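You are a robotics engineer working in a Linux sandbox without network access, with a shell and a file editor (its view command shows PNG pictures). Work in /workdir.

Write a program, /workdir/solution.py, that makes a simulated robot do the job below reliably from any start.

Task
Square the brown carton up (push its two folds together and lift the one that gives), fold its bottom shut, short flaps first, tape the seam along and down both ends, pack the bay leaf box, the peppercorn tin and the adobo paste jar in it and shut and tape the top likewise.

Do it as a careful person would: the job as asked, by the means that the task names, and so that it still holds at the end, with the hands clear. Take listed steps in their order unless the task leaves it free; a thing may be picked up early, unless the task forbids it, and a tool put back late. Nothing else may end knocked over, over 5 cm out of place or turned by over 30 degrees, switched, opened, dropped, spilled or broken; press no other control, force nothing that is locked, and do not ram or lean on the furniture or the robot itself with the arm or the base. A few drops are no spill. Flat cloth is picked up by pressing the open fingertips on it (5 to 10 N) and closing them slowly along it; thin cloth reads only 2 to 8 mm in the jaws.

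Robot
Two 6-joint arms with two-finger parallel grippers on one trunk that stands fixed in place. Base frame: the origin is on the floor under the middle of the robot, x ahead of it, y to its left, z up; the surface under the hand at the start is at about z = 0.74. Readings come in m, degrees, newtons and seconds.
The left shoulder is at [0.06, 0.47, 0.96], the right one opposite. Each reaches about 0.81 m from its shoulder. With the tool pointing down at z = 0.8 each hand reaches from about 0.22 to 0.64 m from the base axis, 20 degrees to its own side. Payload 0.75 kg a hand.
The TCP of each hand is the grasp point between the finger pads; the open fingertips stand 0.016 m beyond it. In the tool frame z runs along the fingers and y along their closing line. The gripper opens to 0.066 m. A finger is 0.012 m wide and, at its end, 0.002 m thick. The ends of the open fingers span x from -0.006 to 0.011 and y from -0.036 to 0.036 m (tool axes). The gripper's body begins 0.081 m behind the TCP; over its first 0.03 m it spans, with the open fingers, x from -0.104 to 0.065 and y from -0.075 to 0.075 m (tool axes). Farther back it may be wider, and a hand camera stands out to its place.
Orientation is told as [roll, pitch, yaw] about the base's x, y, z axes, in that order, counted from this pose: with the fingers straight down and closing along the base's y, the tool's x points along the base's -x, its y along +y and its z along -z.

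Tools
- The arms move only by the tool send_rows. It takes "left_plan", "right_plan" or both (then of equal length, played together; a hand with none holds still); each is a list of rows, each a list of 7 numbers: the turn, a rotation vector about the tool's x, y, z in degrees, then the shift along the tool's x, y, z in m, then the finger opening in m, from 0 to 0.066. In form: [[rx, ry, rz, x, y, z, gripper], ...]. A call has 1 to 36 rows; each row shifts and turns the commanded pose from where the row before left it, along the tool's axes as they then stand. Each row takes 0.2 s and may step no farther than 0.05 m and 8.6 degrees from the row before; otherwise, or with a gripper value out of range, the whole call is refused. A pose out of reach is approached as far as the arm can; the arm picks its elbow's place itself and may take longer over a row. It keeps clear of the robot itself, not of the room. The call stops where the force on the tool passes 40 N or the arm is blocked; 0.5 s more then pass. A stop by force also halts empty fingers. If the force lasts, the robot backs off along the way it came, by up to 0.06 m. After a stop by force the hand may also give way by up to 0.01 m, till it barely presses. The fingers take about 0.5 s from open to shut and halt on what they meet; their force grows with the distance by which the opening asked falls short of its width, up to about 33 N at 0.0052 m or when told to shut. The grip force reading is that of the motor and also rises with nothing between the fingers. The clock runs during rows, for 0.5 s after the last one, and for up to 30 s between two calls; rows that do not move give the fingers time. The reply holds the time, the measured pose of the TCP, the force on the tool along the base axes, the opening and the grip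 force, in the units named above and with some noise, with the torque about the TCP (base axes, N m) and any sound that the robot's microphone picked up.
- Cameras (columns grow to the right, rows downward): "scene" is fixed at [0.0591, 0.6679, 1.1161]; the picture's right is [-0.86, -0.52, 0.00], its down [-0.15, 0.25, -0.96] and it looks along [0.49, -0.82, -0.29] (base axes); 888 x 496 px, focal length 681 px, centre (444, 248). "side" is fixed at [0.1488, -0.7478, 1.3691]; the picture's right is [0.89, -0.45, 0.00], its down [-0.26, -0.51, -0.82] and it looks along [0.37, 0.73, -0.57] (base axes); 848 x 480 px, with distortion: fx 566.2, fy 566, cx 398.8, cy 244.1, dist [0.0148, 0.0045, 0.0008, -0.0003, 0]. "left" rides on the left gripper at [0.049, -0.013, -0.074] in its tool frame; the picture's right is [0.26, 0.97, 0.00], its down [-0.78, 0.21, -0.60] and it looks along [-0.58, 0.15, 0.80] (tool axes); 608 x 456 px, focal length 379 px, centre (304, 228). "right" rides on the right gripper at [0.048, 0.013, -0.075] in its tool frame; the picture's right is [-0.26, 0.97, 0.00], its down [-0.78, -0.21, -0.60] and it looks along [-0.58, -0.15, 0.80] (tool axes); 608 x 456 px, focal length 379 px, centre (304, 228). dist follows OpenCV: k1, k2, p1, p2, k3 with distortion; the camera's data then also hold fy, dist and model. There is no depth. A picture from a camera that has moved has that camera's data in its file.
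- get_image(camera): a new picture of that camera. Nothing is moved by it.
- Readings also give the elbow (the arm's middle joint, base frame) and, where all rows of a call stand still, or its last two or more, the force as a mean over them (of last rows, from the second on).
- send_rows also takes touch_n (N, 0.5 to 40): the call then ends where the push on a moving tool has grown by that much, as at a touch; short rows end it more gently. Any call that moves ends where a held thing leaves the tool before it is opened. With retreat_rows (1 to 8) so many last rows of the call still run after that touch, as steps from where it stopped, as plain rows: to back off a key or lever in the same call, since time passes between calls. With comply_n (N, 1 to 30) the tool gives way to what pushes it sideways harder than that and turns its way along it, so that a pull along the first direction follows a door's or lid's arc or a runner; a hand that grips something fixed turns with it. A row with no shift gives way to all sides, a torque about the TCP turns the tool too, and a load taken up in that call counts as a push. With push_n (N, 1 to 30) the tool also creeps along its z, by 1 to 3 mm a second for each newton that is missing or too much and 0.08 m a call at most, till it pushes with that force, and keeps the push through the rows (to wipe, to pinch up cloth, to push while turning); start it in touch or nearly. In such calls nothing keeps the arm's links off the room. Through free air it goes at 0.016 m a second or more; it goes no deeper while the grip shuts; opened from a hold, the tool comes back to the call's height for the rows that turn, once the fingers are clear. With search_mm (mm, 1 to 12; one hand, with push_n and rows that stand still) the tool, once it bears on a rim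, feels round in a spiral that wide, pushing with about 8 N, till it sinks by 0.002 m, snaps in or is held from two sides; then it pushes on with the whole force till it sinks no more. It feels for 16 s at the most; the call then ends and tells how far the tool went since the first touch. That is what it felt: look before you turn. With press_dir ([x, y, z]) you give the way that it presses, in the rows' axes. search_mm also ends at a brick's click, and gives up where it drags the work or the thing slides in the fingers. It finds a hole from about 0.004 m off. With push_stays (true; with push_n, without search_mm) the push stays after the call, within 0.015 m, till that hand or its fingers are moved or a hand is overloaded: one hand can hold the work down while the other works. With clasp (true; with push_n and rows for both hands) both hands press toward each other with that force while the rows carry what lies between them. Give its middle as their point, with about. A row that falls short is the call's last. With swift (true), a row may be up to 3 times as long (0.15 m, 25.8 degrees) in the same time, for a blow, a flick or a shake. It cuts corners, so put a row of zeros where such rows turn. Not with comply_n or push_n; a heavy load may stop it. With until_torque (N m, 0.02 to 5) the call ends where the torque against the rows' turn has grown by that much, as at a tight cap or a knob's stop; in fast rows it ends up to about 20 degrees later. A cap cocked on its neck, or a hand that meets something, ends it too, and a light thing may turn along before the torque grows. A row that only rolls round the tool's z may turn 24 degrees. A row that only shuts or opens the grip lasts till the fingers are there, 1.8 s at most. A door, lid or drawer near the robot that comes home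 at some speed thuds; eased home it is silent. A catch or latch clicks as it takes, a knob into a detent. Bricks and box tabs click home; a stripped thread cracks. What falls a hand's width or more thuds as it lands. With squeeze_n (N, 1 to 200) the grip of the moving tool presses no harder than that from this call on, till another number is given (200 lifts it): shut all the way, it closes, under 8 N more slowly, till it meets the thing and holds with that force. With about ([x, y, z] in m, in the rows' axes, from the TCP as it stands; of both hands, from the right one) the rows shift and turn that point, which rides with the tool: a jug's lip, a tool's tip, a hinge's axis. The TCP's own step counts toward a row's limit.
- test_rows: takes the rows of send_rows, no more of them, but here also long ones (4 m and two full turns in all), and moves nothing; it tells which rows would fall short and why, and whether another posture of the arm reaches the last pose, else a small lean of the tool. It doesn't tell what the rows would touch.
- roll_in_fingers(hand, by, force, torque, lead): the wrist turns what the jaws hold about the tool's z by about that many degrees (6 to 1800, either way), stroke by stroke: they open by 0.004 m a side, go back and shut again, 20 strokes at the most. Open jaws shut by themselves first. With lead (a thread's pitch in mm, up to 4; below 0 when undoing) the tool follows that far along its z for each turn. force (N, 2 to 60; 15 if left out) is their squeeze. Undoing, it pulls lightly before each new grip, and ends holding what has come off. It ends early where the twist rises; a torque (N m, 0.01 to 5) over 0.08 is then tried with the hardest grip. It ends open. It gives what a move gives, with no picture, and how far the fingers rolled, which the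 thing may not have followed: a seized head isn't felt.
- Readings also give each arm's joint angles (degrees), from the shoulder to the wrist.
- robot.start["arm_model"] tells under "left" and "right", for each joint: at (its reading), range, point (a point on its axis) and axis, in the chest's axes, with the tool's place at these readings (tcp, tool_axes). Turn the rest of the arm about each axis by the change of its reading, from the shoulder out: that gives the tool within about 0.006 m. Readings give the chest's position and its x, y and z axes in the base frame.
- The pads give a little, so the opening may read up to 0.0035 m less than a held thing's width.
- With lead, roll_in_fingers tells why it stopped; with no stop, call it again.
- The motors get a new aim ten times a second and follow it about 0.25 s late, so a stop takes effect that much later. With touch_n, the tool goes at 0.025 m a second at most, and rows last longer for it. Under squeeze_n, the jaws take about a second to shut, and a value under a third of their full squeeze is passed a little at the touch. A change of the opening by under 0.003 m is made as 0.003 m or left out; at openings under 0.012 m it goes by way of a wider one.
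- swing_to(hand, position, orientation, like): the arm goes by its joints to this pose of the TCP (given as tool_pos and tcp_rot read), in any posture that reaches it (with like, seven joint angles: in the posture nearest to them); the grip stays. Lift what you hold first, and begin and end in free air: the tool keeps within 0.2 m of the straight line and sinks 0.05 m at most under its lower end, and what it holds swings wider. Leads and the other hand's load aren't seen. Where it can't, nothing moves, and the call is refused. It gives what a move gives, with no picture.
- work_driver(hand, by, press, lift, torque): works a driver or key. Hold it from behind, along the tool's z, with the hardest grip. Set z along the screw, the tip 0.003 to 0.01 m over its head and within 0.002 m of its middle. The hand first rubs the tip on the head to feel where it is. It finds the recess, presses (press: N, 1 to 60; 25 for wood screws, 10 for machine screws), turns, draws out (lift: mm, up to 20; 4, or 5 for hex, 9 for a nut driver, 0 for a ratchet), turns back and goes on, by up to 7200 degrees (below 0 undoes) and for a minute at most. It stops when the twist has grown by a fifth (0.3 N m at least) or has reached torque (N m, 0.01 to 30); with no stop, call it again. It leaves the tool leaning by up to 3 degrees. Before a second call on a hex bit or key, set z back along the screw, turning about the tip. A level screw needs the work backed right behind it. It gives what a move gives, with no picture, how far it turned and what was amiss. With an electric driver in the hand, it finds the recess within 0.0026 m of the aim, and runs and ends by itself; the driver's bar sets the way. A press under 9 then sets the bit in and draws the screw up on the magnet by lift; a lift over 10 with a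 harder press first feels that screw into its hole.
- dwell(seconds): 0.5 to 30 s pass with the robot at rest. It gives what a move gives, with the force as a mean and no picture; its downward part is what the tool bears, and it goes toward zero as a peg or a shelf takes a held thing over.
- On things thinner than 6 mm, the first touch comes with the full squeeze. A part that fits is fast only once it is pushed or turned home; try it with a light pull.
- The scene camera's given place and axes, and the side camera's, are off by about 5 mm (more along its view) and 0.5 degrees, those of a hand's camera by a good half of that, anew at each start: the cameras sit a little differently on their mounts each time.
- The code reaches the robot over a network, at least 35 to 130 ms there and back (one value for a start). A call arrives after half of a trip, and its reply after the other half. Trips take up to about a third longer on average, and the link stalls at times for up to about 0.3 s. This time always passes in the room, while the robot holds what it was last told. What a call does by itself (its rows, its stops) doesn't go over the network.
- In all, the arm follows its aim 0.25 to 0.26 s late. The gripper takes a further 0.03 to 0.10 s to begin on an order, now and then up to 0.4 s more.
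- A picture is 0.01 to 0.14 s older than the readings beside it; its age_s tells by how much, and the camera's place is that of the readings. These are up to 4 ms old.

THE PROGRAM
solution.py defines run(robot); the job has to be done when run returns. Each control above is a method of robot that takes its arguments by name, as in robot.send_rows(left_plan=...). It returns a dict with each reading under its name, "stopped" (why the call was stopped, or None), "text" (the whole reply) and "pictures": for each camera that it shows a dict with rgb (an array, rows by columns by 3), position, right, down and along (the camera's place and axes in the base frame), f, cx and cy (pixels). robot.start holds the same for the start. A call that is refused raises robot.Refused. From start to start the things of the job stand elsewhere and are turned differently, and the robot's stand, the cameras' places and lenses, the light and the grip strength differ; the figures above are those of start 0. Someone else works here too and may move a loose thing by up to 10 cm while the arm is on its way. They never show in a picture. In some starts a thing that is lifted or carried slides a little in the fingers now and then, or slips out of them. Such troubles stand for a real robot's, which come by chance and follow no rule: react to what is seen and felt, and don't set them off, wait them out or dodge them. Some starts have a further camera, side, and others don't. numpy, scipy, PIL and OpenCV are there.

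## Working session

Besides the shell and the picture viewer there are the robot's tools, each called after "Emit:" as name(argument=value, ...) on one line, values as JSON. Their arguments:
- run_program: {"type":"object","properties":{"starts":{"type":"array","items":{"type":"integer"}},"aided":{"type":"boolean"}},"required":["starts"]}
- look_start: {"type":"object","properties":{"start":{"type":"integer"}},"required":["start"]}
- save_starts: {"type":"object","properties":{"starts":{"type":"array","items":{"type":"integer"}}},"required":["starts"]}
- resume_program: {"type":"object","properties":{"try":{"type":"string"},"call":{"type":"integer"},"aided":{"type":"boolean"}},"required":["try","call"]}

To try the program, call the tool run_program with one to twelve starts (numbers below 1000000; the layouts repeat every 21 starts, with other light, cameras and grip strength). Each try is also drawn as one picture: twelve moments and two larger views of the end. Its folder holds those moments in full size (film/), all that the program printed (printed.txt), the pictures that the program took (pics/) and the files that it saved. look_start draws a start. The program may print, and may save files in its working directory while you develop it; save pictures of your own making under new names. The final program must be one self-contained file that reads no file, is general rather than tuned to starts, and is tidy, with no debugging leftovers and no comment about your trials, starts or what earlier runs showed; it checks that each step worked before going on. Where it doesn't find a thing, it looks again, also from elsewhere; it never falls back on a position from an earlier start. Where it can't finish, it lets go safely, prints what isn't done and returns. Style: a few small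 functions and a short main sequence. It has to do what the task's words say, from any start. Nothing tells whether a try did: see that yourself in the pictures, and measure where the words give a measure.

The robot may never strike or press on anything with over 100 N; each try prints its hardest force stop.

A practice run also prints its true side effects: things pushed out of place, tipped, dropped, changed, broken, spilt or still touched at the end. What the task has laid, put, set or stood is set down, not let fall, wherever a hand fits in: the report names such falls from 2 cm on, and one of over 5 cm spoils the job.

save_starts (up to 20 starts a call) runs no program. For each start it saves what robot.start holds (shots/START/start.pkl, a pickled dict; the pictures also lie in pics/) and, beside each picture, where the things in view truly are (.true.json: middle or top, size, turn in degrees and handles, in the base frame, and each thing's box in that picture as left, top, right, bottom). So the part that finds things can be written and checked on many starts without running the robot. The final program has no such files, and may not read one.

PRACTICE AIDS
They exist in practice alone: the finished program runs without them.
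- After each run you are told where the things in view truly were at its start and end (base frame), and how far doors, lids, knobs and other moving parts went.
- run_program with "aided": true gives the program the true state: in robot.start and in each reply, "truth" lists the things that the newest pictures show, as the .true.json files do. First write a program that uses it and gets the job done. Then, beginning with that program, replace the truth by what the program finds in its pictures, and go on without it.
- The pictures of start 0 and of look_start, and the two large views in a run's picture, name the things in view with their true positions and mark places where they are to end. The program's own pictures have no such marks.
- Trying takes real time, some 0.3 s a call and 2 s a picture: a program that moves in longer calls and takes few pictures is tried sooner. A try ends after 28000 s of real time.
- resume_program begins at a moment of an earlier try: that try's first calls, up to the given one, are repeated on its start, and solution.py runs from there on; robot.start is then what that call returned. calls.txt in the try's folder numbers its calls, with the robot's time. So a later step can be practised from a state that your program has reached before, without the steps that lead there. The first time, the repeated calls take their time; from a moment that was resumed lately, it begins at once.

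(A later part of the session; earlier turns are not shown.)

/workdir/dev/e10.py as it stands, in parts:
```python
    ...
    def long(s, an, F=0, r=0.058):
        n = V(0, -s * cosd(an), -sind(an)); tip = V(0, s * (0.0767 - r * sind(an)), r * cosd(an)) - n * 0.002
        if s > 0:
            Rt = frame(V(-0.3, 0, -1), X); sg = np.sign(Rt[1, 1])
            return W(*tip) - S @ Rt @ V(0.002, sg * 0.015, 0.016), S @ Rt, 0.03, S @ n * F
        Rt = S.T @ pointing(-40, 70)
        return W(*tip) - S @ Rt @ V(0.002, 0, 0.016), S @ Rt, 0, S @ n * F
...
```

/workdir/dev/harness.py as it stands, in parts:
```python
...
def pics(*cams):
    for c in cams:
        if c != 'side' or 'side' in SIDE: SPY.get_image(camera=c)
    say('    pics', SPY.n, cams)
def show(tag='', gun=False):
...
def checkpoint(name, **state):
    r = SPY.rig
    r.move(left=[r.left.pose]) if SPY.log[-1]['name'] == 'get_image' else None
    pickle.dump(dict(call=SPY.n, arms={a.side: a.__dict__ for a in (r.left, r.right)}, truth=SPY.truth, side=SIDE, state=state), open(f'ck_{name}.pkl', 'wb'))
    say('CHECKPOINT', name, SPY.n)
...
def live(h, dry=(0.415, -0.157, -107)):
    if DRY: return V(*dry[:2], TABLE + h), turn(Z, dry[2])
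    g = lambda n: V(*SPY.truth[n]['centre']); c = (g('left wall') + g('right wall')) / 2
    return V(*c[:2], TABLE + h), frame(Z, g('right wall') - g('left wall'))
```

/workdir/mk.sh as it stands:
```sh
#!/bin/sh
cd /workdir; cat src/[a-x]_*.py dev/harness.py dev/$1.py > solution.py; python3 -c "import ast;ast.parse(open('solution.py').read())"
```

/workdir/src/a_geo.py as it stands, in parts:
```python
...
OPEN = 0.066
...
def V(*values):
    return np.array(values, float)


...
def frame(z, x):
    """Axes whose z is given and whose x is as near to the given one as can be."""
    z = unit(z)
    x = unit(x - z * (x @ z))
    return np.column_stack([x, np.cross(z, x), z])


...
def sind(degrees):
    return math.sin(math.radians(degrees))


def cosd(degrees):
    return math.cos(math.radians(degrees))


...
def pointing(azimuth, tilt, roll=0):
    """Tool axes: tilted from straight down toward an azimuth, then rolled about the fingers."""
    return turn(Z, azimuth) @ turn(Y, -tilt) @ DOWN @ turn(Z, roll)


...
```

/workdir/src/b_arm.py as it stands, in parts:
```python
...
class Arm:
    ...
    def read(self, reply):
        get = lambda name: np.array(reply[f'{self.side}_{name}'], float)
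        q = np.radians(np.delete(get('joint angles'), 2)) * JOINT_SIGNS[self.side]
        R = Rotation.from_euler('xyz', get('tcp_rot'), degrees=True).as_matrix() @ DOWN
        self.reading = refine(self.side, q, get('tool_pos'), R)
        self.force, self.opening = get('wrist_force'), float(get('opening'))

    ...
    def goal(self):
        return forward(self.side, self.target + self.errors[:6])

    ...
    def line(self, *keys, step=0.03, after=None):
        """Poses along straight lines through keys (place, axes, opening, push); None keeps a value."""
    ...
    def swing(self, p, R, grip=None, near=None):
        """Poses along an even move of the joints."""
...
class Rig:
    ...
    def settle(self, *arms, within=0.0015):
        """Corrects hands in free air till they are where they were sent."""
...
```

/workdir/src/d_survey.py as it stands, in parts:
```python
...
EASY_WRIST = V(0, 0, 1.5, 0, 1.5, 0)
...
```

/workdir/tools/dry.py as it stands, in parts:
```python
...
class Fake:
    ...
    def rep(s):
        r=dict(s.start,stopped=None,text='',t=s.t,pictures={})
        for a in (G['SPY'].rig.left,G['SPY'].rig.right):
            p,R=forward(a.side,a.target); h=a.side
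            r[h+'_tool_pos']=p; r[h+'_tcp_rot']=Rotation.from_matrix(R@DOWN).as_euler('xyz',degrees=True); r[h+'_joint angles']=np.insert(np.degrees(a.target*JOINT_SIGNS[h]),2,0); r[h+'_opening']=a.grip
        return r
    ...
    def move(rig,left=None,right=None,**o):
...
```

```bash
cd /workdir; cat dev/e10.py; echo ------; cat dev/e7.py; echo -----; cat dev/e8.py
```

```text
RESUME = ('032_start10', 'deep')
def main(rig, L, R, rim, S):
    pics('side'); rim, S = live(0.177); W = lambda a, b, z: rim + S @ V(a, b, z)
    Rt = pointing(75, 0); k = W(0.07, 0, -0.011) - Rt @ V(0.002, 0, 0.016)
    rig.move(right=R.line((k + Z * 0.1, Rt), (k,), step=0.015)); show('hold')
    for _ in range(2): SPY.dwell(seconds=30)
    show('held'); rig.move(right=R.line((k + Z * 0.12,), step=0.008)); show('back')
    def long(s, an, F=0, r=0.058):
        n = V(0, -s * cosd(an), -sind(an)); tip = V(0, s * (0.0767 - r * sind(an)), r * cosd(an)) - n * 0.002
        if s > 0:
            Rt = frame(V(-0.3, 0, -1), X); sg = np.sign(Rt[1, 1])
            return W(*tip) - S @ Rt @ V(0.002, sg * 0.015, 0.016), S @ Rt, 0.03, S @ n * F
        Rt = S.T @ pointing(-40, 70)
        return W(*tip) - S @ Rt @ V(0.002, 0, 0.016), S @ Rt, 0, S @ n * F
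    up = lambda k, h: (k[0] + Z * h, *k[1:])
    rig.move(left=L.line((L.goal[0] + V(-0.1, 0.03, 0.05),)), right=R.line(up(long(1, -10), 0.04)))
    rig.move(left=L.swing(*long(-1, -30)[:3]), right=R.line(long(1, -10))); rig.settle(L, R); show('ready')
    for top, F in ((0, 0), (5, 3), (10, 6), (15, 8), (20, 8), (25, 8), (30, 8), (36, 8), (42, 8)):
        rig.move(left=L.line(long(-1, top, F), step=0.008), right=R.line(long(1, top, F), step=0.008)); show(f'long {top} {F}')
    pics('side')
    rig.move(left=L.line(*[long(-1, a) for a in range(top, -21, -5)]), right=R.line(*[long(1, a) for a in range(top, -1, -5)])); show('back')
------
RESUME = ('029_start10', 'inv')
def live(h):
    if DRY: return V(0.419, -0.1435, TABLE + h), turn(Z, -105)
    g = lambda n: V(*SPY.truth[n]['centre']); c = (g('left wall') + g('right wall')) / 2
    return V(*c[:2], TABLE + h), frame(Z, g('right wall') - g('left wall'))
def main(rig, L, R, rim, S):
    pics('side'); rim, S = live(0.177); W = lambda a, b, z: rim + S @ V(a, b, z)
    def short(s, an, F=0, r=0.058):
        t = np.clip(88 - an, 15 if s > 0 else 46, 84)
        Rt = frame(-s * X * sind(t) - Z * cosd(t), -Z) if s > 0 else pointing(np.interp(an, (20, 50), (8, 22)), t)
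        tip = V(s * (0.1115 - r * sind(an) + 0.002 * cosd(an)), 0, -0.0037 + r * cosd(an) + 0.002 * sind(an) - max(0, an) / 90 * 0.002)
        return W(*tip) - S @ Rt @ V(0.002, 0, 0.016), S @ Rt, 0.05 if s > 0 else 0, S @ V(-s * cosd(an), 0, -sind(an)) * F
    rig.move(left=L.line((L.goal[0] + Z * 0.06,)), right=R.line((R.goal[0] + Z * 0.08 + S[:, 0] * 0.01,)))
    rig.move(left=L.swing(*short(-1, -20)[:3]), right=R.line(short(1, -20))); rig.settle(L, R); show('ready')
    rig.move(left=L.line(short(-1, 0), step=0.008), right=R.line(short(1, 0), step=0.008))
    F = 0; flap = lambda: (SPY.truth['left bottom flap']['now'] + SPY.truth['right bottom flap']['now']) / 2
    for top in (5, 10, 15, 20, 25, 30, 36, 42, 50, 58, 66, 74, 82, 90, 90, 84, 78, 70, 62, 54, 46, 38, 30):
        rig.move(left=L.line(short(-1, top, F), step=0.008), right=R.line(short(1, top, F), step=0.008))
        for _ in range(0 if DRY else 2):
            if abs(top - flap()) < 1: break
            F = max(0, F + 0.5 * (top - flap())); rig.move(left=L.line(short(-1, top, F)), right=R.line(short(1, top, F)))
        show(f'short {top} F={F:.1f}')
        if not DRY and SPY.truth['left wall']['now'] < 70: return
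        if top == 90: pics('side')
    rig.move(left=L.line(*[short(-1, a) for a in range(top, -11, -5)]), right=R.line(*[short(1, a) for a in range(top, -11, -5)])); show('back')
    pics('side')
    rig.move(left=L.line((L.goal[0] - S[:, 0] * 0.06,)), right=R.line((R.goal[0] + Z * 0.08,)))
    rim, S = live(0.177); checkpoint('short', rim=rim, S=S)
    def deep(s, an, r=0.05, f=0):
        Rt = pointing(75, 22 if s < 0 else 0)
        return W(s * (0.11 - r * sind(an) + 0.0035 * cosd(an)), 0, -0.0037 + r * cosd(an) + 0.0035 * sind(an)) - Rt @ V(0.002, 0, 0.016), Rt, 0, NONE
    if not DRY and SPY.truth['right bottom flap']['now'] < 25: return
    rig.reposture(R, deep(1, 90)[0] + Z * 0.15, deep(1, 90)[1], EASY_WRIST)
    for s, tops in ((1, (100, 115, 130)), (-1, (125,))):
        rig.move(right=R.line((deep(s, 90)[0] + Z * 0.1, deep(s, 90)[1], 0)))
        for top in tops:
            k = deep(s, top, 0.04)
            rig.move(right=R.line((V(*k[0][:2], rim[2] + 0.07),), k, step=0.008)); show(f'deep {s} {top}')
            rig.move(right=R.line((V(*k[0][:2], rim[2] + 0.1),), step=0.008)); show('back')
    pics('side'); SPY.dwell(seconds=25); show('later')
    checkpoint('deep', rim=rim, S=S)
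-----
RESUME = ('017_start10', 'sq')
HALF = V(0.1135, 0.0507, 0.0785)
FC = 10
def quarter(rig, p0, B0, p1, S1, lift):
    """p0, p1: middle of the clasp at the start and at the end."""
    L, R = rig.left, rig.right; B1 = S1 @ turn(X, -90)
    def hand(s, c, B, gap=0, force=0):
        u = B[:, 0]
        if s < 0: Rt = frame(u * cosd(14) - Z * sind(14), np.cross(u, Z)); return c - u * (HALF[0] + gap) - Rt @ V(0.002, 0, 0.0165), Rt, 0, force * u
        Rt = frame(-X * cosd(6) + Y * sind(6), Y)
        return c + B @ ((HALF[0] + gap) * X - Rt @ V(0, 0, 0.016)), B @ Rt, 0.06, -force * u
    up = lambda k, h: (k[0] + Z * h, *k[1:])
    both = lambda *a: rig.move(left=L.line(hand(-1, *a), step=0.007), right=R.line(hand(1, *a), step=0.007))
    if R.target[4] > 0:
        rig.move(right=R.line((R.goal[0] + Z * 0.06,)))
        rig.reposture(R, *up(hand(1, p0, B0, 0.08), 0.16)[:2], V(0, 0, 1.5, -1, -1.3, -1))
    rig.move(left=L.swing(*up(hand(-1, p0, B0, 0.04), 0.1)[:3], EASY_WRIST), right=R.line(up(hand(1, p0, B0, 0.04), 0.1)))
    rig.move(left=L.line(hand(-1, p0, B0, 0.02)), right=R.line(hand(1, p0, B0, 0.02))); rig.settle(L, R); show('beside')
    both(p0, B0); both(p0, B0, 0, FC); show('clasp')
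    w = rotvec(B1 @ B0.T); hi0, hi1 = V(*p0[:2], TABLE + lift), V(*p1[:2], TABLE + lift)
    path = [(p0 + (hi0 - p0) * t, B0) for t in np.linspace(0, 1, 10)[1:]] + [(hi0 + (hi1 - hi0) * t, spin(w * t) @ B0) for t in np.linspace(0, 1, 19)[1:]]
    for i in range(0, 27, 9):
        rig.move(left=[hand(-1, c, B, 0, FC) for c, B in path[i:i + 9]], right=[hand(1, c, B, 0, FC) for c, B in path[i:i + 9]]); show('turn'); assert DRY or SPY.truth['brown carton']['centre'][2] > 0.76
    both(p1, B1, 0, FC); show('down')
    both(p1, B1); both(p1, B1, 0.025); pics('side'); show('free')
def main(rig, L, R, o, yaw):
    pics('side'); c0, u = box_truth(); B0 = frame(Z, u)
    S = turn(Z, -105); c1 = V(0.42, -0.14, TABLE + 0.126)
    quarter(rig, c0 + Z * 0.018, B0, c1 + S @ V(0, 0.018, 0), S, 0.18)
    c, u = (c1, S[:, 0]) if DRY else box_truth(); S = frame(Z, u); rim = V(*c[:2], TABLE + 0.178); W = lambda a, b, z: rim + S @ V(a, b, z)
    checkpoint('inv', rim=rim, S=S)
```

```bash
cd /workdir; cat src/d_survey.py; cat tools/dry.py; cat lg last; sed -i 's/L.swing(\*long(-1, -30)\[:3\])/L.swing(*long(-1, -30)[:3], EASY_WRIST)/; s/pointing(-40, 70)/pointing(-40, 62)/' dev/e10.py; ./mk.sh e10; python3 tools/dry.py 10 v | tail -30
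```

```text
PARKED = {'left': V(0.33, 0.42, 1.08), 'right': V(0.33, -0.56, 1.08)}
CALIBRATION_VIEWS = {
    'right': [((0.40, -0.06, 1.05), 160), ((0.24, -0.19, 1.07), 40), ((0.26, -0.03, 1.05), -70),
              ((0.30, -0.54, 1.03), -40), ((0.34, -0.52, 1.02), -140)],
    'left': [((0.22, 0.06, 1.08), 50), ((0.45, 0.07, 1.02), 60), ((0.27, 0.02, 1.04), -70),
             ((0.36, -0.07, 1.05), 180), ((0.48, 0.22, 1.03), -100)]}
EASY_WRIST = V(0, 0, 1.5, 0, 1.5, 0)


def park(arm):
    return arm.swing(PARKED[arm.side], DOWN, OPEN, EASY_WRIST)


def view_from(rig, arm, eye, spot, roll=0):
    rig.move(**{arm.side: arm.swing(*looking(arm.side, V(*eye), spot, roll), OPEN, EASY_WRIST)})
    return rig.look(arm)


def calibrate(rig):
    """Finds the flat carton, and from several views of it the errors of both arms."""
    rig.move(left=park(rig.left))
    for spot in (V(0.42, -0.24, TABLE), V(0.42, -0.05, TABLE), V(0.42, -0.42, TABLE)):
        rough = spot_flat(view_from(rig, rig.right, (0.3, spot[1], 1.17), spot, 90))
        if rough:
            break
    else:
        raise Trouble('the flat carton was not found')
    middle = rough[0] + 0.07 * turn(Z, rough[1]) @ X
    sightings = []
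    for arm in (rig.right, rig.left):
        for eye, roll in CALIBRATION_VIEWS[arm.side]:
            view = view_from(rig, arm, eye, middle, roll)
            sightings.append((view, locate_camera(view)))
        rig.move(**{arm.side: park(arm)})
    errors, origin, yaw, misfits = adjust([s for s in sightings if s[1]], *rough)
    for arm in (rig.left, rig.right):
        arm.errors = errors[arm.side]
    return origin, yaw, misfits


# kinematic dry run of solution.py with a fake robot: catches errors and unreachable poses
import sys,os,pickle,json,glob,types
import numpy as np
start=int(sys.argv[1]); os.makedirs(f'/tmp/dry_start{start}',exist_ok=True); os.chdir(f'/tmp/dry_start{start}')
G={}; exec(compile(open('/workdir/solution.py').read(),'solution.py','exec'),G); globals().update({k:v for k,v in G.items() if k[0]!='_'})
T={}
for f in glob.glob(f'/workdir/shots/{start%21}/pics/*.true.json'):
    for t in json.load(open(f))['things']: T[t['name']]=t
try: T.update(json.load(open(f'/workdir/layouts/{start%21}.json')))
except Exception: pass
i=T['brown carton inside']; c=V(*i['top'][:2],TABLE)+turn(Z,i['yaw'])@V(0,0.0447,0)
T.setdefault('brown carton',dict(name='brown carton',centre=list(c),yaw=i['yaw']))
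g=c+turn(Z,i['yaw'])@V(.26,0,0)-Y*.14; T.setdefault('red tape gun',dict(name='red tape gun',centre=[g[0],g[1],.769],yaw=0,tilt=0,handles=[[g[0]-.093,g[1]-.02,.769]]))
T['brown carton left wall']['now']=50
class Fake:
    Refused=Exception
    def __init__(s): s.start=pickle.load(open(f'/workdir/shots/{start%21}/start.pkl','rb')); s.start['truth']=[] if RESUME else list(T.values()); s.t=0
    def rep(s):
        r=dict(s.start,stopped=None,text='',t=s.t,pictures={})
        for a in (G['SPY'].rig.left,G['SPY'].rig.right):
            p,R=forward(a.side,a.target); h=a.side
            r[h+'_tool_pos']=p; r[h+'_tcp_rot']=Rotation.from_matrix(R@DOWN).as_euler('xyz',degrees=True); r[h+'_joint angles']=np.insert(np.degrees(a.target*JOINT_SIGNS[h]),2,0); r[h+'_opening']=a.grip
        return r
    def send_rows(s,**kw): s.t+=0.5+0.2*len(kw.get('left_plan') or kw['right_plan']); return s.rep()
    def swing_to(s,**kw): return s.rep()
    def dwell(s,seconds): return s.rep()
    def get_image(s,camera): return dict(pictures={camera:s.start['pictures'][camera]},text='',stopped=None)
def cal(rig):
    rig.move(left=park(rig.left)); view_from(rig, rig.right, (0.3, -.24, 1.17), V(.42,-.24,TABLE), 90)
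    for arm in (rig.right, rig.left):
        for eye, roll in CALIBRATION_VIEWS[arm.side]: view_from(rig, arm, eye, c+0.07*turn(Z,i['yaw'])@X, roll)
        rig.move(**{arm.side: park(arm)})
    return c,i['yaw'],np.zeros(1)
G['calibrate']=cal
G['DRY']=True
if len(sys.argv)>2:
    old=Rig.move
    def move(rig,left=None,right=None,**o):
        for a,path in ((rig.left,left),(rig.right,right)):
            if not path: continue
            q=a.target+a.errors[:6]; Q=[q]; W=[]
            for k in path:
                q1=inverse(a.side,k[0],k[1],q)
                if q1 is None: print('   unreachable',a.side,k[0],'span',np.linalg.norm(k[0]-k[1][:,2]*HAND-SHOULDER[a.side]).round(3)); break
                q=q1; Q.append(q); W.append(k[0]-k[1][:,2]*HAND)
            Q=np.degrees(Q); W=np.array(W).reshape(-1,3)
            if len(W): print(G['SPY'].n,sys._getframe(1).f_lineno,a.side[0],'span %.3f'%np.linalg.norm(W-SHOULDER[a.side],axis=1).max(),'wx %.2f wz %.2f'%(W[:,0].min(),W[:,2].min()),' '.join(f'{x:.0f}>{y:.0f}' for x,y in zip(Q[0,2:],Q[-1,2:])),'min|j5| %.0f'%np.abs(Q[:,4]).min(),'jump %.0f'%np.abs(np.diff(Q,axis=0)).max())
        return old(rig,left,right,**o)
    Rig.move=move
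G['run'](Fake()); print(start,open('log.txt').read().strip().split('\n')[-1][:150], G['SPY'].rep['t'])
#!/bin/sh
cd /workdir; d=$(ls -d runs/*${1:-start}* | tail -1); echo $d; sed -e 's/ o0//g' $d/log.txt | cut -c1-${2:-190}
#!/bin/sh
# last N cols width : montage of the last N pictures of the newest run
cd /workdir; python3 tools/montage.py view/a.png ${2:-2} ${3:-600} $(ls $(ls -d runs/*${4:-start}* | tail -1)/pics/*.png | tail -$1)
156 597 r span 0.529 wx 0.40 wz 1.12 68>96 13>0 70>68 -36>-38 min|j5| 68 jump 3
159 599 r span 0.503 wx 0.40 wz 1.13 96>79 0>0 68>90 -38>-38 min|j5| 68 jump 2
160 608 l span 0.463 wx 0.39 wz 1.01 84>110 -96>-100 70>68 123>128 min|j5| 68 jump 7
160 608 r span 0.538 wx 0.41 wz 1.22 79>66 0>12 90>79 -38>-44 min|j5| 79 jump 4
161 609 l span 0.498 wx 0.17 wz 1.05 110>81 -100>73 68>34 128>-89 min|j5| 34 jump 7
161 609 r span 0.528 wx 0.47 wz 1.18 66>73 12>12 79>72 -44>-46 min|j5| 72 jump 4
162 611 l span 0.514 wx 0.17 wz 1.07 81>75 73>67 34>33 -89>-82 min|j5| 33 jump 2
162 611 r span 0.517 wx 0.46 wz 1.18 73>75 12>12 72>71 -46>-45 min|j5| 71 jump 1
163 611 l span 0.517 wx 0.20 wz 1.08 75>74 67>67 33>32 -82>-81 min|j5| 32 jump 1
163 611 r span 0.511 wx 0.45 wz 1.18 75>76 12>12 71>71 -45>-44 min|j5| 71 jump 1
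164 611 l span 0.520 wx 0.20 wz 1.08 74>73 67>66 32>32 -81>-80 min|j5| 32 jump 1
164 611 r span 0.508 wx 0.45 wz 1.18 76>77 12>12 71>70 -44>-44 min|j5| 70 jump 1
165 611 l span 0.522 wx 0.21 wz 1.08 73>72 66>66 32>32 -80>-79 min|j5| 32 jump 1
165 611 r span 0.504 wx 0.44 wz 1.18 77>79 12>12 70>70 -44>-44 min|j5| 70 jump 1
166 611 l span 0.524 wx 0.21 wz 1.08 72>71 66>65 32>32 -79>-78 min|j5| 32 jump 1
166 611 r span 0.501 wx 0.44 wz 1.18 79>80 12>12 70>69 -44>-43 min|j5| 69 jump 1
167 611 l span 0.527 wx 0.22 wz 1.07 71>71 65>65 32>31 -78>-77 min|j5| 31 jump 1
167 611 r span 0.497 wx 0.43 wz 1.18 80>81 12>11 69>68 -43>-43 min|j5| 68 jump 1
168 611 l span 0.529 wx 0.22 wz 1.07 71>70 65>64 31>31 -77>-77 min|j5| 31 jump 1
168 611 r span 0.494 wx 0.43 wz 1.18 81>82 11>11 68>67 -43>-43 min|j5| 67 jump 1
169 611 l span 0.531 wx 0.23 wz 1.07 70>69 64>64 31>31 -77>-76 min|j5| 31 jump 1
169 611 r span 0.489 wx 0.43 wz 1.17 82>84 11>11 67>66 -43>-42 min|j5| 66 jump 1
170 611 l span 0.533 wx 0.23 wz 1.06 69>68 64>64 31>30 -76>-76 min|j5| 30 jump 1
170 611 r span 0.485 wx 0.42 wz 1.17 84>85 11>11 66>65 -42>-42 min|j5| 65 jump 1
172 613 l span 0.533 wx 0.18 wz 1.06 68>79 64>71 30>34 -76>-86 min|j5| 30 jump 1
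172 613 r span 0.513 wx 0.42 wz 1.17 85>76 11>12 65>71 -42>-45 min|j5| 65 jump 1
10 [173] back t=26 l:e0/0/0 F-1/-1/-0 o0 r:e-0/0/0 F0/-0/-1 o30 w 87.4 b 60/62/-0/-0 t 0/-0/1/1 343/-131/866 -107/90 25.999999999999996
```

```bash
cd /workdir; python3 - <<'E'
s=open('dev/e10.py').read()
s=s.replace("V(-0.1, 0.03, 0.05)","V(-0.08, 0.03, 0.14)")
s=s.replace("rig.move(left=L.swing(*long(-1, -30)[:3], EASY_WRIST), right=R.line(long(1, -10)))","rig.move(left=L.swing(*up(long(-1, -30), 0.12)[:3], EASY_WRIST)); rig.move(left=L.line(long(-1, -30)), right=R.line(long(1, -10)))")
open('dev/e10.py','w').write(s)
E
./mk.sh e10; python3 tools/dry.py 10 v | sed -n 4,10p
```

```text
160 608 r span 0.538 wx 0.41 wz 1.22 79>66 0>12 90>79 -38>-44 min|j5| 79 jump 4
161 609 l span 0.537 wx 0.17 wz 1.14 99>66 -92>51 68>44 110>-61 min|j5| 44 jump 7
162 609 l span 0.525 wx 0.17 wz 1.07 66>81 51>73 44>34 -61>-89 min|j5| 34 jump 8
162 609 r span 0.528 wx 0.47 wz 1.18 66>73 12>12 79>72 -44>-46 min|j5| 72 jump 4
163 611 l span 0.514 wx 0.17 wz 1.07 81>75 73>67 34>33 -89>-82 min|j5| 33 jump 2
163 611 r span 0.517 wx 0.46 wz 1.18 73>75 12>12 72>71 -46>-45 min|j5| 71 jump 1
164 611 l span 0.517 wx 0.20 wz 1.08 75>74 67>67 33>32 -82>-81 min|j5| 32 jump 1
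```

Emit:
resume_program(try="032_start10", call=155, aided=true)

```text
start 10: the program ran to its end; ended at 358 s after 21 calls; force stops 0; side effects: parcel back bottom is still touched; picture: runs/033_start10/film.png
truly, at the start (base frame, m): brown carton middle [0.423, -0.038, 0.742], turned -91.0 degrees; bay leaf box middle [0.579, 0.196, 0.762], turned -166.0 degrees; brown carton inside top [0.379, -0.037, 0.818], turned -91.0 degrees; peppercorn tin middle [0.565, 0.275, 0.764], turned -170.0 degrees; adobo paste jar middle [0.55, 0.353, 0.764], turned -170.0 degrees; pink tray middle [0.565, 0.275, 0.747], turned -170.0 degrees; brown carton left bottom flap middle [0.339, -0.001, 0.748], turned to 0.0 degrees (shut 90.0, open 0.0); brown carton front bottom flap middle [0.335, -0.036, 0.742], turned to 0.0 degrees (shut 90.0, open 0.0); brown carton left wall middle [0.424, -0.003, 0.748], turned to 2.0 degrees (shut 90.0, open 0.0); brown carton back bottom flap middle [0.332, -0.186, 0.751], turned to 0.0 degrees (shut 90.0, open 0.0); brown carton right bottom flap middle [0.335, -0.221, 0.744], turned to -0.0 degrees (shut 90.0, open 0.0); brown carton back wall middle [0.421, -0.188, 0.751], turned to 178.0 degrees (shut 90.0, open 0.0); brown carton left top flap middle [0.509, -0.004, 0.748], turned to 0.0 degrees (shut 90.0, open 0.0); brown carton right wall middle [0.42, -0.223, 0.744], turned to 2.0 degrees (shut 90.0, open 0.0); brown carton front top flap middle [0.512, -0.039, 0.742], turned to 0.0 degrees (shut 90.0, open 0.0); brown carton back top flap middle [0.51, -0.189, 0.751], turned to 0.0 degrees (shut 90.0, open 0.0)
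truly, at the end (base frame, m): brown carton middle [0.336, -0.15, 0.866], turned -104.0 degrees; bay leaf box middle [0.579, 0.196, 0.762], turned -166.0 degrees; peppercorn tin middle [0.565, 0.275, 0.764], turned -170.0 degrees; adobo paste jar middle [0.55, 0.353, 0.764], turned -170.0 degrees; brown carton back bottom flap middle [0.483, -0.188, 0.955], turned to 2.2 degrees (shut 90.0, open 0.0); brown carton front bottom flap middle [0.337, -0.151, 0.955], turned to 1.5 degrees (shut 90.0, open 0.0); brown carton left bottom flap middle [0.429, -0.093, 0.932], turned to 59.9 degrees (shut 90.0, open 0.0); brown carton right bottom flap middle [0.392, -0.244, 0.929], turned to 64.8 degrees (shut 90.0, open 0.0); brown carton back wall middle [0.485, -0.188, 0.866], turned to 90.3 degrees (shut 90.0, open 0.0); brown carton left wall middle [0.438, -0.061, 0.866], turned to 89.7 degrees (shut 90.0, open 0.0); brown carton right wall middle [0.383, -0.278, 0.866], turned to 89.7 degrees (shut 90.0, open 0.0); brown carton front top flap middle [0.337, -0.151, 0.778], turned to 1.3 degrees (shut 90.0, open 0.0); brown carton back top flap middle [0.485, -0.188, 0.778], turned to -0.0 degrees (shut 90.0, open 0.0); brown carton left top flap middle [0.438, -0.061, 0.782], turned to 0.0 degrees (shut 90.0, open 0.0); brown carton right top flap middle [0.383, -0.278, 0.782], turned to -0.0 degrees (shut 90.0, open 0.0); leaflet middle [0.744, -0.195, 0.873], turned -92.0 degrees
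truly, parts that move: brown carton left bottom flap turns from 90 (shut) to 0 (open) degrees: 0 at the start, 0 to 118 on the way, 59.9 at the end; brown carton front bottom flap turns from 90 (shut) to 0 (open) degrees: 0 at the start, -0.4 to 5 on the way, 1.5 at the end; brown carton left wall turns from 90 (shut) to 0 (open) degrees: 2 at the start, 2 to 91.7 on the way, 89.7 at the end; brown carton back bottom flap turns from 90 (shut) to 0 (open) degrees: 0 at the start, -0.1 to 5.8 on the way, 2.2 at the end; brown carton right bottom flap turns from 90 (shut) to 0 (open) degrees: -0 at the start, -0 to 112.1 on the way, 64.8 at the end; brown carton back wall turns from 90 (shut) to 0 (open) degrees: 178 at the start, 88.3 to 178 on the way, 90.3 at the end; brown carton left top flap turns from 90 (shut) to 0 (open) degrees: 0 at the start, 0 to 0 on the way, 0 at the end; brown carton right wall turns from 90 (shut) to 0 (open) degrees: 2 at the start, 2 to 91.7 on the way, 89.7 at the end
```

```bash
cd /workdir; ./lg
```

```text
runs/033_start10
    pics 156 ('side',)
[157] hold t=271 l:e-2/0/7 F2/-0/-2 r:e3/-0/1 F3/2/8 w 87.4 b 60/104/-0/-0 t 0/-0/1/1 343/-132/866 -107/90
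[159] held t=332 l:e-2/0/7 F2/-0/-2 r:e3/-0/1 F3/2/8 w 87.4 b 60/111/-0/-0 t 0/-0/1/1 342/-132/866 -107/90
[160] back t=336 l:e-2/-0/9 F0/-0/-0 r:e0/-2/-3 F-0/0/-5 w 87.4 b 60/65/-0/-0 t 0/-0/2/0 341/-133/866 -107/90
[165] ready t=347 l:e-0/1/0 F-2/11/0 r:e-1/1/1 F2/0/-6 o30 w 87.4 b 60/65/-0/-0 t 0/-0/2/0 341/-133/866 -107/90
[166] long 0 0 t=348 l:e-2/-1/-0 F-3/10/2 r:e0/2/0 F12/7/2 o30 w 87.3 b 60/65/0/0 t 0/-0/2/0 342/-133/867 -107/90
[167] long 5 3 t=349 l:e-2/-1/-0 F-5/12/2 r:e2/1/1 F12/5/0 o30 w 89.5 b 60/65/4/5 t 0/-0/1/0 343/-136/866 -108/90
[168] long 10 6 t=350 l:e-6/-2/-4 F-10/12/3 r:e5/-2/1 F19/6/2 o31 w 89.7 b 60/65/5/6 t 0/-0/1/0 343/-137/866 -109/90
[169] long 15 8 t=350 l:e-13/-6/-7 F-13/14/3 r:e8/-7/2 F24/6/4 o32 w 89.7 b 60/65/5/6 t 0/-0/1/0 342/-141/866 -109/90
[170] long 20 8 t=351 l:e-19/-9/-9 F-14/16/3 r:e12/-10/3 F25/3/5 o32 w 89.7 b 60/65/5/6 t 0/-0/1/0 341/-142/866 -109/90
[171] long 25 8 t=352 l:e-26/-11/-11 F-14/15/3 r:e16/-13/5 F23/2/5 o32 w 89.7 b 60/65/5/6 t 0/-0/1/0 340/-144/866 -109/90
[172] long 30 8 t=353 l:e-32/-14/-13 F-17/17/2 r:e19/-16/6 F26/4/8 o32 w 89.7 b 60/65/5/6 t 0/-0/1/1 339/-146/866 -108/90
[173] long 36 8 t=354 l:e-39/-18/-16 F-18/18/4 r:e23/-19/10 F28/1/10 o33 w 89.7 b 60/65/5/6 t 0/-0/1/0 338/-149/866 -108/90
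[174] long 42 8 t=354 l:e-45/-20/-15 F-18/17/6 r:e27/-21/13 F29/4/14 o33 w 89.7 b 60/65/5/6 t 0/-0/1/1 337/-151/866 -108/90
    pics 175 ('side',)
[176] back t=358 l:e2/1/-1 F4/-14/-3 r:e-1/-1/-0 F-11/-6/-4 o30 w 89.7 b 60/65/2/2 t 0/-0/1/-0 336/-150/866 -104/90
```

```bash
cd /workdir; cat > dev/e11.py <<'E'
RESUME = ('032_start10', 'deep')
def main(rig, L, R, rim, S):
    pics('side'); rim, S = live(0.177); W = lambda a, b, z: rim + S @ V(a, b, z)
    Rt = S @ frame(-Z * cosd(10) - Y * sind(10), -Y)
    k = lambda z, g=OPEN: (W(0, 0, z) - Rt @ V(0.002, 0, 0.016), Rt, g)
    rig.move(right=R.line(k(0.12), k(0.035))); rig.settle(R); show('above')
    for z in range(24, -30, -4):
        rig.move(right=R.line(k(z / 1000), step=0.004), squeeze_n=10); show(f'z {z} grip {SPY.rep["right_gripper_force"]}')
        if R.force[2] > 25: break
    pics('side', 'right')
E
./mk.sh e11; python3 tools/dry.py 10 v | tail -3
```

```text
169 600 r span 0.516 wx 0.45 wz 1.11 74>75 8>8 81>80 53>53 min|j5| 80 jump 1
170 600 r span 0.515 wx 0.45 wz 1.10 75>75 8>8 80>80 53>53 min|j5| 80 jump 1
10     pics 173 ('side', 'right') 14.299999999999994
```

Emit:
resume_program(try="032_start10", call=155, aided=true)

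```text
start 10: the program ran to its end; ended at 282 s after 17 calls; force stops 0; side effects: parcel left bottom is still touched; parcel right bottom is still touched; picture: runs/034_start10/film.png
truly, at the start (base frame, m): brown carton middle [0.423, -0.038, 0.742], turned -91.0 degrees; bay leaf box middle [0.579, 0.196, 0.762], turned -166.0 degrees; brown carton inside top [0.379, -0.037, 0.818], turned -91.0 degrees; peppercorn tin middle [0.565, 0.275, 0.764], turned -170.0 degrees; adobo paste jar middle [0.55, 0.353, 0.764], turned -170.0 degrees; pink tray middle [0.565, 0.275, 0.747], turned -170.0 degrees; brown carton left bottom flap middle [0.339, -0.001, 0.748], turned to 0.0 degrees (shut 90.0, open 0.0); brown carton front bottom flap middle [0.335, -0.036, 0.742], turned to 0.0 degrees (shut 90.0, open 0.0); brown carton left wall middle [0.424, -0.003, 0.748], turned to 2.0 degrees (shut 90.0, open 0.0); brown carton back bottom flap middle [0.332, -0.186, 0.751], turned to 0.0 degrees (shut 90.0, open 0.0); brown carton right bottom flap middle [0.335, -0.221, 0.744], turned to -0.0 degrees (shut 90.0, open 0.0); brown carton back wall middle [0.421, -0.188, 0.751], turned to 178.0 degrees (shut 90.0, open 0.0); brown carton left top flap middle [0.509, -0.004, 0.748], turned to 0.0 degrees (shut 90.0, open 0.0); brown carton right wall middle [0.42, -0.223, 0.744], turned to 2.0 degrees (shut 90.0, open 0.0); brown carton front top flap middle [0.512, -0.039, 0.742], turned to 0.0 degrees (shut 90.0, open 0.0); brown carton back top flap middle [0.51, -0.189, 0.751], turned to 0.0 degrees (shut 90.0, open 0.0)
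truly, at the end (base frame, m): brown carton middle [0.347, -0.135, 0.866], turned -107.0 degrees; bay leaf box middle [0.579, 0.196, 0.762], turned -166.0 degrees; brown carton inside top [0.42, -0.158, 0.911], turned -107.0 degrees; peppercorn tin middle [0.565, 0.275, 0.764], turned -170.0 degrees; adobo paste jar middle [0.55, 0.353, 0.764], turned -170.0 degrees; brown carton right bottom flap middle [0.4, -0.232, 0.92], turned to 79.8 degrees (shut 90.0, open 0.0); brown carton left bottom flap middle [0.44, -0.087, 0.926], turned to 69.9 degrees (shut 90.0, open 0.0); brown carton back bottom flap middle [0.493, -0.185, 0.955], turned to -0.1 degrees (shut 90.0, open 0.0); brown carton front bottom flap middle [0.347, -0.135, 0.955], turned to -0.4 degrees (shut 90.0, open 0.0); brown carton back wall middle [0.492, -0.185, 0.866], turned to 92.2 degrees (shut 90.0, open 0.0); brown carton right wall middle [0.387, -0.267, 0.866], turned to 87.8 degrees (shut 90.0, open 0.0); brown carton left wall middle [0.452, -0.053, 0.866], turned to 87.8 degrees (shut 90.0, open 0.0); brown carton back top flap middle [0.489, -0.184, 0.778], turned to 4.5 degrees (shut 90.0, open 0.0); brown carton front top flap middle [0.345, -0.135, 0.778], turned to -2.8 degrees (shut 90.0, open 0.0); brown carton right top flap middle [0.387, -0.267, 0.781], turned to -0.0 degrees (shut 90.0, open 0.0); brown carton left top flap middle [0.452, -0.053, 0.781], turned to 0.0 degrees (shut 90.0, open 0.0)
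truly, parts that move: brown carton left bottom flap turns from 90 (shut) to 0 (open) degrees: 0 at the start, 0 to 69.9 on the way, 69.9 at the end; brown carton front bottom flap turns from 90 (shut) to 0 (open) degrees: 0 at the start, -0.4 to 0 on the way, -0.4 at the end; brown carton left wall turns from 90 (shut) to 0 (open) degrees: 2 at the start, 2 to 87.8 on the way, 87.8 at the end; brown carton back bottom flap turns from 90 (shut) to 0 (open) degrees: 0 at the start, -0.1 to 0 on the way, -0.1 at the end; brown carton right bottom flap turns from 90 (shut) to 0 (open) degrees: -0 at the start, -0 to 79.8 on the way, 79.8 at the end; brown carton back wall turns from 90 (shut) to 0 (open) degrees: 178 at the start, 92.2 to 178 on the way, 92.2 at the end; brown carton left top flap turns from 90 (shut) to 0 (open) degrees: 0 at the start, 0 to 0 on the way, 0 at the end; brown carton right wall turns from 90 (shut) to 0 (open) degrees: 2 at the start, 2 to 87.8 on the way, 87.8 at the end
```

```bash
cd /workdir; ./lg | sed 's/ l:e[^ ]* F[^ ]*//'; ./last 2 2 700
```

```text
runs/034_start10
    pics 156 ('side',)
[158] above t=272 r:e1/-1/-0 F10/8/4 o66 w 87.4 b 60/62/-0/-0 t 0/-0/1/1 343/-131/866 -107/90
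[159] z 24 grip 0.0 t=273 r:e-1/-1/-1 F7/6/4 o66 w 87.4 b 60/62/-0/-0 t 0/-0/1/1 343/-131/866 -107/90
[160] z 20 grip 0.1 t=274 r:e-0/-0/2 F2/2/4 o66 w 87.4 b 60/62/-0/-0 t 0/-0/1/1 343/-131/866 -107/90
[161] z 16 grip 0.1 t=275 r:e-0/0/-1 F2/2/3 o66 w 87.3 b 60/65/-0/-0 t 0/-0/1/1 342/-133/866 -107/90
[162] z 12 grip 0.0 t=276 r:e-0/1/-2 F2/2/6 o66 w 87.3 b 60/68/-0/-0 t 0/-0/1/1 341/-134/866 -107/90
[163] z 8 grip 0.1 t=276 r:e0/1/0 F2/-0/11 o64 w 87.3 b 62/70/-0/-0 t 0/-0/1/1 342/-134/866 -107/90
[164] z 4 grip 0.2 t=277 r:e1/1/3 F1/0/14 o63 w 87.4 b 62/71/-0/-0 t 0/-0/0/2 343/-134/866 -107/90
[165] z 0 grip 0.0 t=278 r:e2/1/5 F4/2/18 o61 w 87.5 b 64/73/-0/-0 t 0/-0/-0/2 343/-135/866 -107/90
[166] z -4 grip 0.0 t=279 r:e2/1/7 F4/1/19 o60 w 87.5 b 65/74/-0/-0 t 0/-0/-0/2 343/-135/866 -107/90
[167] z -8 grip 0.0 t=280 r:e4/0/10 F2/-1/22 o60 w 87.6 b 66/75/-0/-0 t 0/-0/-1/3 345/-135/866 -107/90
[168] z -12 grip 0.1 t=280 r:e4/1/13 F1/-2/22 o59 w 87.7 b 67/76/-0/-0 t 0/-0/-2/4 345/-135/866 -107/90
[169] z -16 grip 0.1 t=281 r:e5/0/15 F-0/-2/24 o58 w 87.7 b 68/78/-0/-0 t 0/-0/-2/4 346/-135/866 -107/90
[170] z -20 grip 0.1 t=282 r:e6/0/17 F0/-2/26 o56 w 87.8 b 70/80/-0/-0 t 0/-0/-3/4 347/-135/866 -107/90
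    pics 172 ('side', 'right')
```

View /workdir/view/a.png

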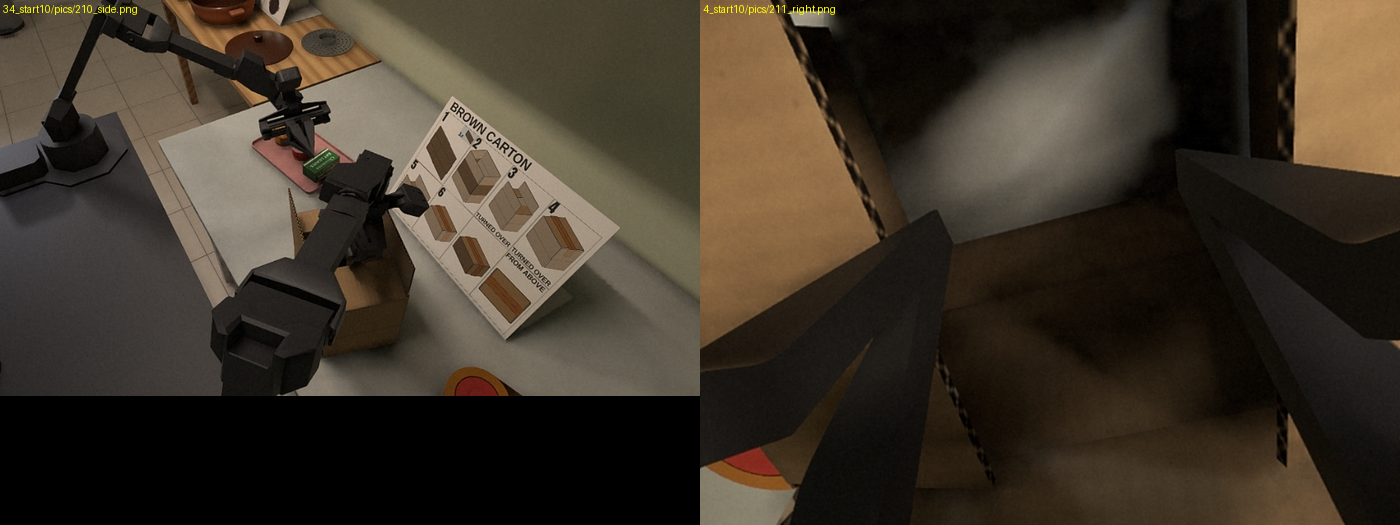

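```bash
cd /workdir; cat > dev/e12.py <<'E'
RESUME = ('032_start10', 'deep')
def main(rig, L, R, rim, S):
    pics('side'); rim, S = live(0.177); W = lambda a, b, z: rim + S @ V(a, b, z)
    up = lambda k, h: (k[0] + Z * h, *k[1:])
    def near(an, F=0, r=0.062):
        n = V(0, cosd(an), -sind(an)); tip = V(-0.01, -(0.0767 - r * sind(an)), r * cosd(an)) - n * 0.002
        Rt = pointing(-40, np.clip(80 - an, 55, 66))
        return W(*tip) - Rt @ V(0.002, 0, 0.016), Rt, 0, S @ n * F
    Rt = S @ frame(-Z * cosd(10) - Y * sind(10), -Y)
    k = lambda z, g, F=0: (W(0, 0.004, z) - Rt @ V(0.002, 0, 0.016), Rt, g, -Z * F)
    rig.move(left=L.line((L.goal[0] + V(-0.08, 0.03, 0.14),)))
    rig.move(left=L.swing(*up(near(-30), 0.12)[:3], EASY_WRIST))
    rig.move(left=L.line(near(-20)), right=R.line(k(0.12, 0.048), k(0.035, 0.048), k(0.008, 0.048))); rig.settle(L, R); show('above')
    rig.move(right=R.line(k(0.008, OPEN))); show('open')
    for z, g, F in ((4, 63, 4), (0, 60, 6), (-4, 57, 7), (-9, 54, 7), (-14, 51, 7), (-19, 51, 6), (-24, 51, 5), (-28, 51, 4)):
        rig.move(right=R.line(k(z / 1000, g / 1000, F), step=0.004)); show(f'z {z} g {g}')
    checkpoint('wedge', rim=rim, S=S)
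    for top, F in ((0, 0), (5, 3), (10, 5), (15, 7), (20, 7), (27, 7), (35, 6), (43, 5), (50, 5)):
        rig.move(left=L.line(near(top, F), step=0.006)); show(f'long {top} {F}')
    pics('side')
    rig.move(right=R.line(k(-0.02, 0.04), k(0.1, 0.04), step=0.01)); show('out')
    checkpoint('near', rim=rim, S=S)
E
./mk.sh e12; python3 tools/dry.py 10 v | tail -3
```

```text
176 611 l span 0.547 wx 0.25 wz 1.08 63>62 45>44 35>34 -57>-56 min|j5| 34 jump 1
178 613 r span 0.566 wx 0.46 wz 1.11 74>53 8>8 80>103 52>56 min|j5| 80 jump 2
10 CHECKPOINT near 179 29.599999999999987
```

Emit:
resume_program(try="032_start10", call=155, aided=true)

```text
start 10: the program ran to its end; ended at 303 s after 25 calls; force stops 0; side effects: none; picture: runs/035_start10/film.png
truly, at the start (base frame, m): brown carton middle [0.423, -0.038, 0.742], turned -91.0 degrees; bay leaf box middle [0.579, 0.196, 0.762], turned -166.0 degrees; brown carton inside top [0.379, -0.037, 0.818], turned -91.0 degrees; peppercorn tin middle [0.565, 0.275, 0.764], turned -170.0 degrees; adobo paste jar middle [0.55, 0.353, 0.764], turned -170.0 degrees; pink tray middle [0.565, 0.275, 0.747], turned -170.0 degrees; brown carton left bottom flap middle [0.339, -0.001, 0.748], turned to 0.0 degrees (shut 90.0, open 0.0); brown carton front bottom flap middle [0.335, -0.036, 0.742], turned to 0.0 degrees (shut 90.0, open 0.0); brown carton left wall middle [0.424, -0.003, 0.748], turned to 2.0 degrees (shut 90.0, open 0.0); brown carton back bottom flap middle [0.332, -0.186, 0.751], turned to 0.0 degrees (shut 90.0, open 0.0); brown carton right bottom flap middle [0.335, -0.221, 0.744], turned to -0.0 degrees (shut 90.0, open 0.0); brown carton back wall middle [0.421, -0.188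, 0.751], turned to 178.0 degrees (shut 90.0, open 0.0); brown carton left top flap middle [0.509, -0.004, 0.748], turned to 0.0 degrees (shut 90.0, open 0.0); brown carton right wall middle [0.42, -0.223, 0.744], turned to 2.0 degrees (shut 90.0, open 0.0); brown carton front top flap middle [0.512, -0.039, 0.742], turned to 0.0 degrees (shut 90.0, open 0.0); brown carton back top flap middle [0.51, -0.189, 0.751], turned to 0.0 degrees (shut 90.0, open 0.0)
truly, at the end (base frame, m): brown carton middle [0.398, -0.154, 0.866], turned -108.0 degrees; bay leaf box middle [0.579, 0.196, 0.762], turned -166.0 degrees; brown carton inside top [0.471, -0.177, 0.911], turned -108.0 degrees; peppercorn tin middle [0.565, 0.275, 0.764], turned -170.0 degrees; adobo paste jar middle [0.55, 0.353, 0.764], turned -170.0 degrees; brown carton front bottom flap middle [0.399, -0.155, 0.955], turned to 1.5 degrees (shut 90.0, open 0.0); brown carton left bottom flap middle [0.494, -0.104, 0.932], turned to 59.9 degrees (shut 90.0, open 0.0); brown carton right bottom flap middle [0.448, -0.254, 0.931], turned to 62.3 degrees (shut 90.0, open 0.0); brown carton back bottom flap middle [0.544, -0.205, 0.955], turned to -0.5 degrees (shut 90.0, open 0.0); brown carton left wall middle [0.505, -0.073, 0.866], turned to 88.3 degrees (shut 90.0, open 0.0); brown carton front top flap middle [0.398, -0.154, 0.778], turned to -1.1 degrees (shut 90.0, open 0.0); brown carton right wall middle [0.437, -0.286, 0.866], turned to 88.3 degrees (shut 90.0, open 0.0); brown carton back wall middle [0.543, -0.205, 0.866], turned to 91.7 degrees (shut 90.0, open 0.0); brown carton left top flap middle [0.505, -0.073, 0.782], turned to 0.0 degrees (shut 90.0, open 0.0); brown carton right top flap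 middle [0.437, -0.286, 0.782], turned to -0.0 degrees (shut 90.0, open 0.0); brown carton back top flap middle [0.542, -0.204, 0.778], turned to 1.8 degrees (shut 90.0, open 0.0)
truly, parts that move: brown carton left bottom flap turns from 90 (shut) to 0 (open) degrees: 0 at the start, 0 to 73.5 on the way, 59.9 at the end; brown carton front bottom flap turns from 90 (shut) to 0 (open) degrees: 0 at the start, -0.4 to 7.6 on the way, 1.5 at the end; brown carton left wall turns from 90 (shut) to 0 (open) degrees: 2 at the start, 2 to 89.3 on the way, 88.3 at the end; brown carton back bottom flap turns from 90 (shut) to 0 (open) degrees: 0 at the start, -0.5 to 0 on the way, -0.5 at the end; brown carton right bottom flap turns from 90 (shut) to 0 (open) degrees: -0 at the start, -0 to 77.7 on the way, 62.3 at the end; brown carton back wall turns from 90 (shut) to 0 (open) degrees: 178 at the start, 90.7 to 178 on the way, 91.7 at the end; brown carton left top flap turns from 90 (shut) to 0 (open) degrees: 0 at the start, 0 to 0 on the way, 0 at the end; brown carton right wall turns from 90 (shut) to 0 (open) degrees: 2 at the start, 2 to 89.3 on the way, 88.3 at the end
```

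```bash
cd /workdir; ./lg
```

```text
runs/035_start10
    pics 156 ('side',)
[160] above t=280 l:e1/0/1 F-1/10/1 r:e-0/-0/-0 F1/-1/-7 o48 w 87.4 b 60/62/-0/-0 t 0/-0/1/1 343/-131/866 -107/90
[161] open t=281 l:e1/0/1 F-1/10/1 r:e1/0/2 F-1/-0/-4 o66 w 87.1 b 58/61/-0/-0 t 0/-0/1/1 342/-134/866 -107/90
[162] z 4 g 63 t=282 l:e1/0/1 F-2/10/1 r:e2/1/6 F2/2/4 o63 w 87.1 b 58/61/-0/-0 t 0/-0/1/1 342/-134/866 -107/90
[163] z 0 g 60 t=284 l:e1/0/1 F-2/10/1 r:e2/1/2 F3/1/10 o58 w 87.1 b 60/62/-0/-0 t 0/-0/1/1 342/-134/866 -107/90
[164] z -4 g 57 t=285 l:e0/-0/1 F-1/8/1 r:e2/-0/2 F3/2/14 o54 w 87.1 b 61/64/-0/-0 t 0/-0/1/1 342/-134/866 -107/90
[165] z -9 g 54 t=287 l:e1/-0/1 F-1/8/1 r:e3/-0/2 F-4/-3/16 o50 w 87.1 b 65/68/-0/-0 t 0/-0/0/2 343/-134/866 -107/90
[166] z -14 g 51 t=288 l:e1/-0/1 F-0/6/1 r:e4/-1/2 F5/4/20 o45 w 87.2 b 69/72/-0/-0 t 0/-0/-1/3 344/-135/866 -107/90
[167] z -19 g 51 t=289 l:e1/-0/1 F-1/7/1 r:e4/-1/5 F5/1/22 o44 w 87.2 b 71/74/-0/-0 t 0/-0/-1/3 344/-135/866 -107/90
[168] z -24 g 51 t=290 l:e1/-0/1 F-2/6/1 r:e5/-1/10 F2/-1/22 o43 w 87.2 b 71/74/-0/-0 t 0/-0/-1/3 345/-135/866 -107/90
[169] z -28 g 51 t=291 l:e1/-0/1 F-0/6/1 r:e6/-1/10 F4/0/22 o42 w 87.4 b 73/77/-0/-0 t 0/-0/-2/4 346/-135/866 -107/90
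CHECKPOINT wedge 169
[170] long 0 0 t=292 l:e-1/1/-0 F-3/11/1 r:e6/-1/10 F3/-0/21 o41 w 87.4 b 73/77/-0/-0 t 0/-0/-2/4 346/-135/866 -107/90
[171] long 5 3 t=293 l:e-1/-0/-1 F-5/12/1 r:e7/-1/10 F3/0/21 o41 w 87.5 b 73/77/1/-0 t 0/-0/-2/5 347/-136/866 -107/90
[172] long 10 5 t=294 l:e-2/-2/-3 F-7/11/1 r:e9/-2/10 F4/0/18 o41 w 88.0 b 74/77/3/-0 t 0/-0/-2/6 348/-138/866 -107/90
[173] long 15 7 t=295 l:e-4/-0/-5 F-10/12/2 r:e10/-3/10 F3/1/18 o42 w 88.6 b 74/77/5/-0 t 0/-0/-2/7 349/-140/866 -107/90
[174] long 20 7 t=296 l:e-9/-2/-7 F-10/13/1 r:e11/-3/9 F4/1/18 o42 w 88.8 b 74/78/6/-0 t 0/-0/-2/8 350/-140/866 -107/90
[175] long 27 7 t=296 l:e-16/-6/-11 F-11/14/2 r:e12/-4/9 F3/0/17 o42 w 89.1 b 74/78/7/-0 t 0/-0/-2/9 351/-142/866 -107/90
[176] long 35 6 t=298 l:e-23/-10/-12 F-13/15/2 r:e13/-5/9 F5/-0/18 o42 w 89.3 b 74/78/8/-0 t 0/-0/-2/10 351/-144/866 -107/90
[177] long 43 5 t=298 l:e-31/-14/-12 F-14/15/3 r:e14/-6/9 F5/1/16 o42 w 89.3 b 74/78/8/-0 t 0/-0/-2/10 352/-145/866 -106/90
[178] long 50 5 t=300 l:e-37/-16/-13 F-14/14/4 r:e15/-6/9 F6/0/17 o42 w 89.3 b 74/78/8/-0 t 0/-0/-2/11 353/-146/866 -106/90
    pics 179 ('side',)
[180] out t=303 l:e10/7/-15 F-5/10/2 r:e-0/-1/2 F-12/-8/-6 o40 w 88.3 b 60/62/2/-0 t 0/-0/-1/2 398/-154/866 -108/90
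CHECKPOINT near 180
```

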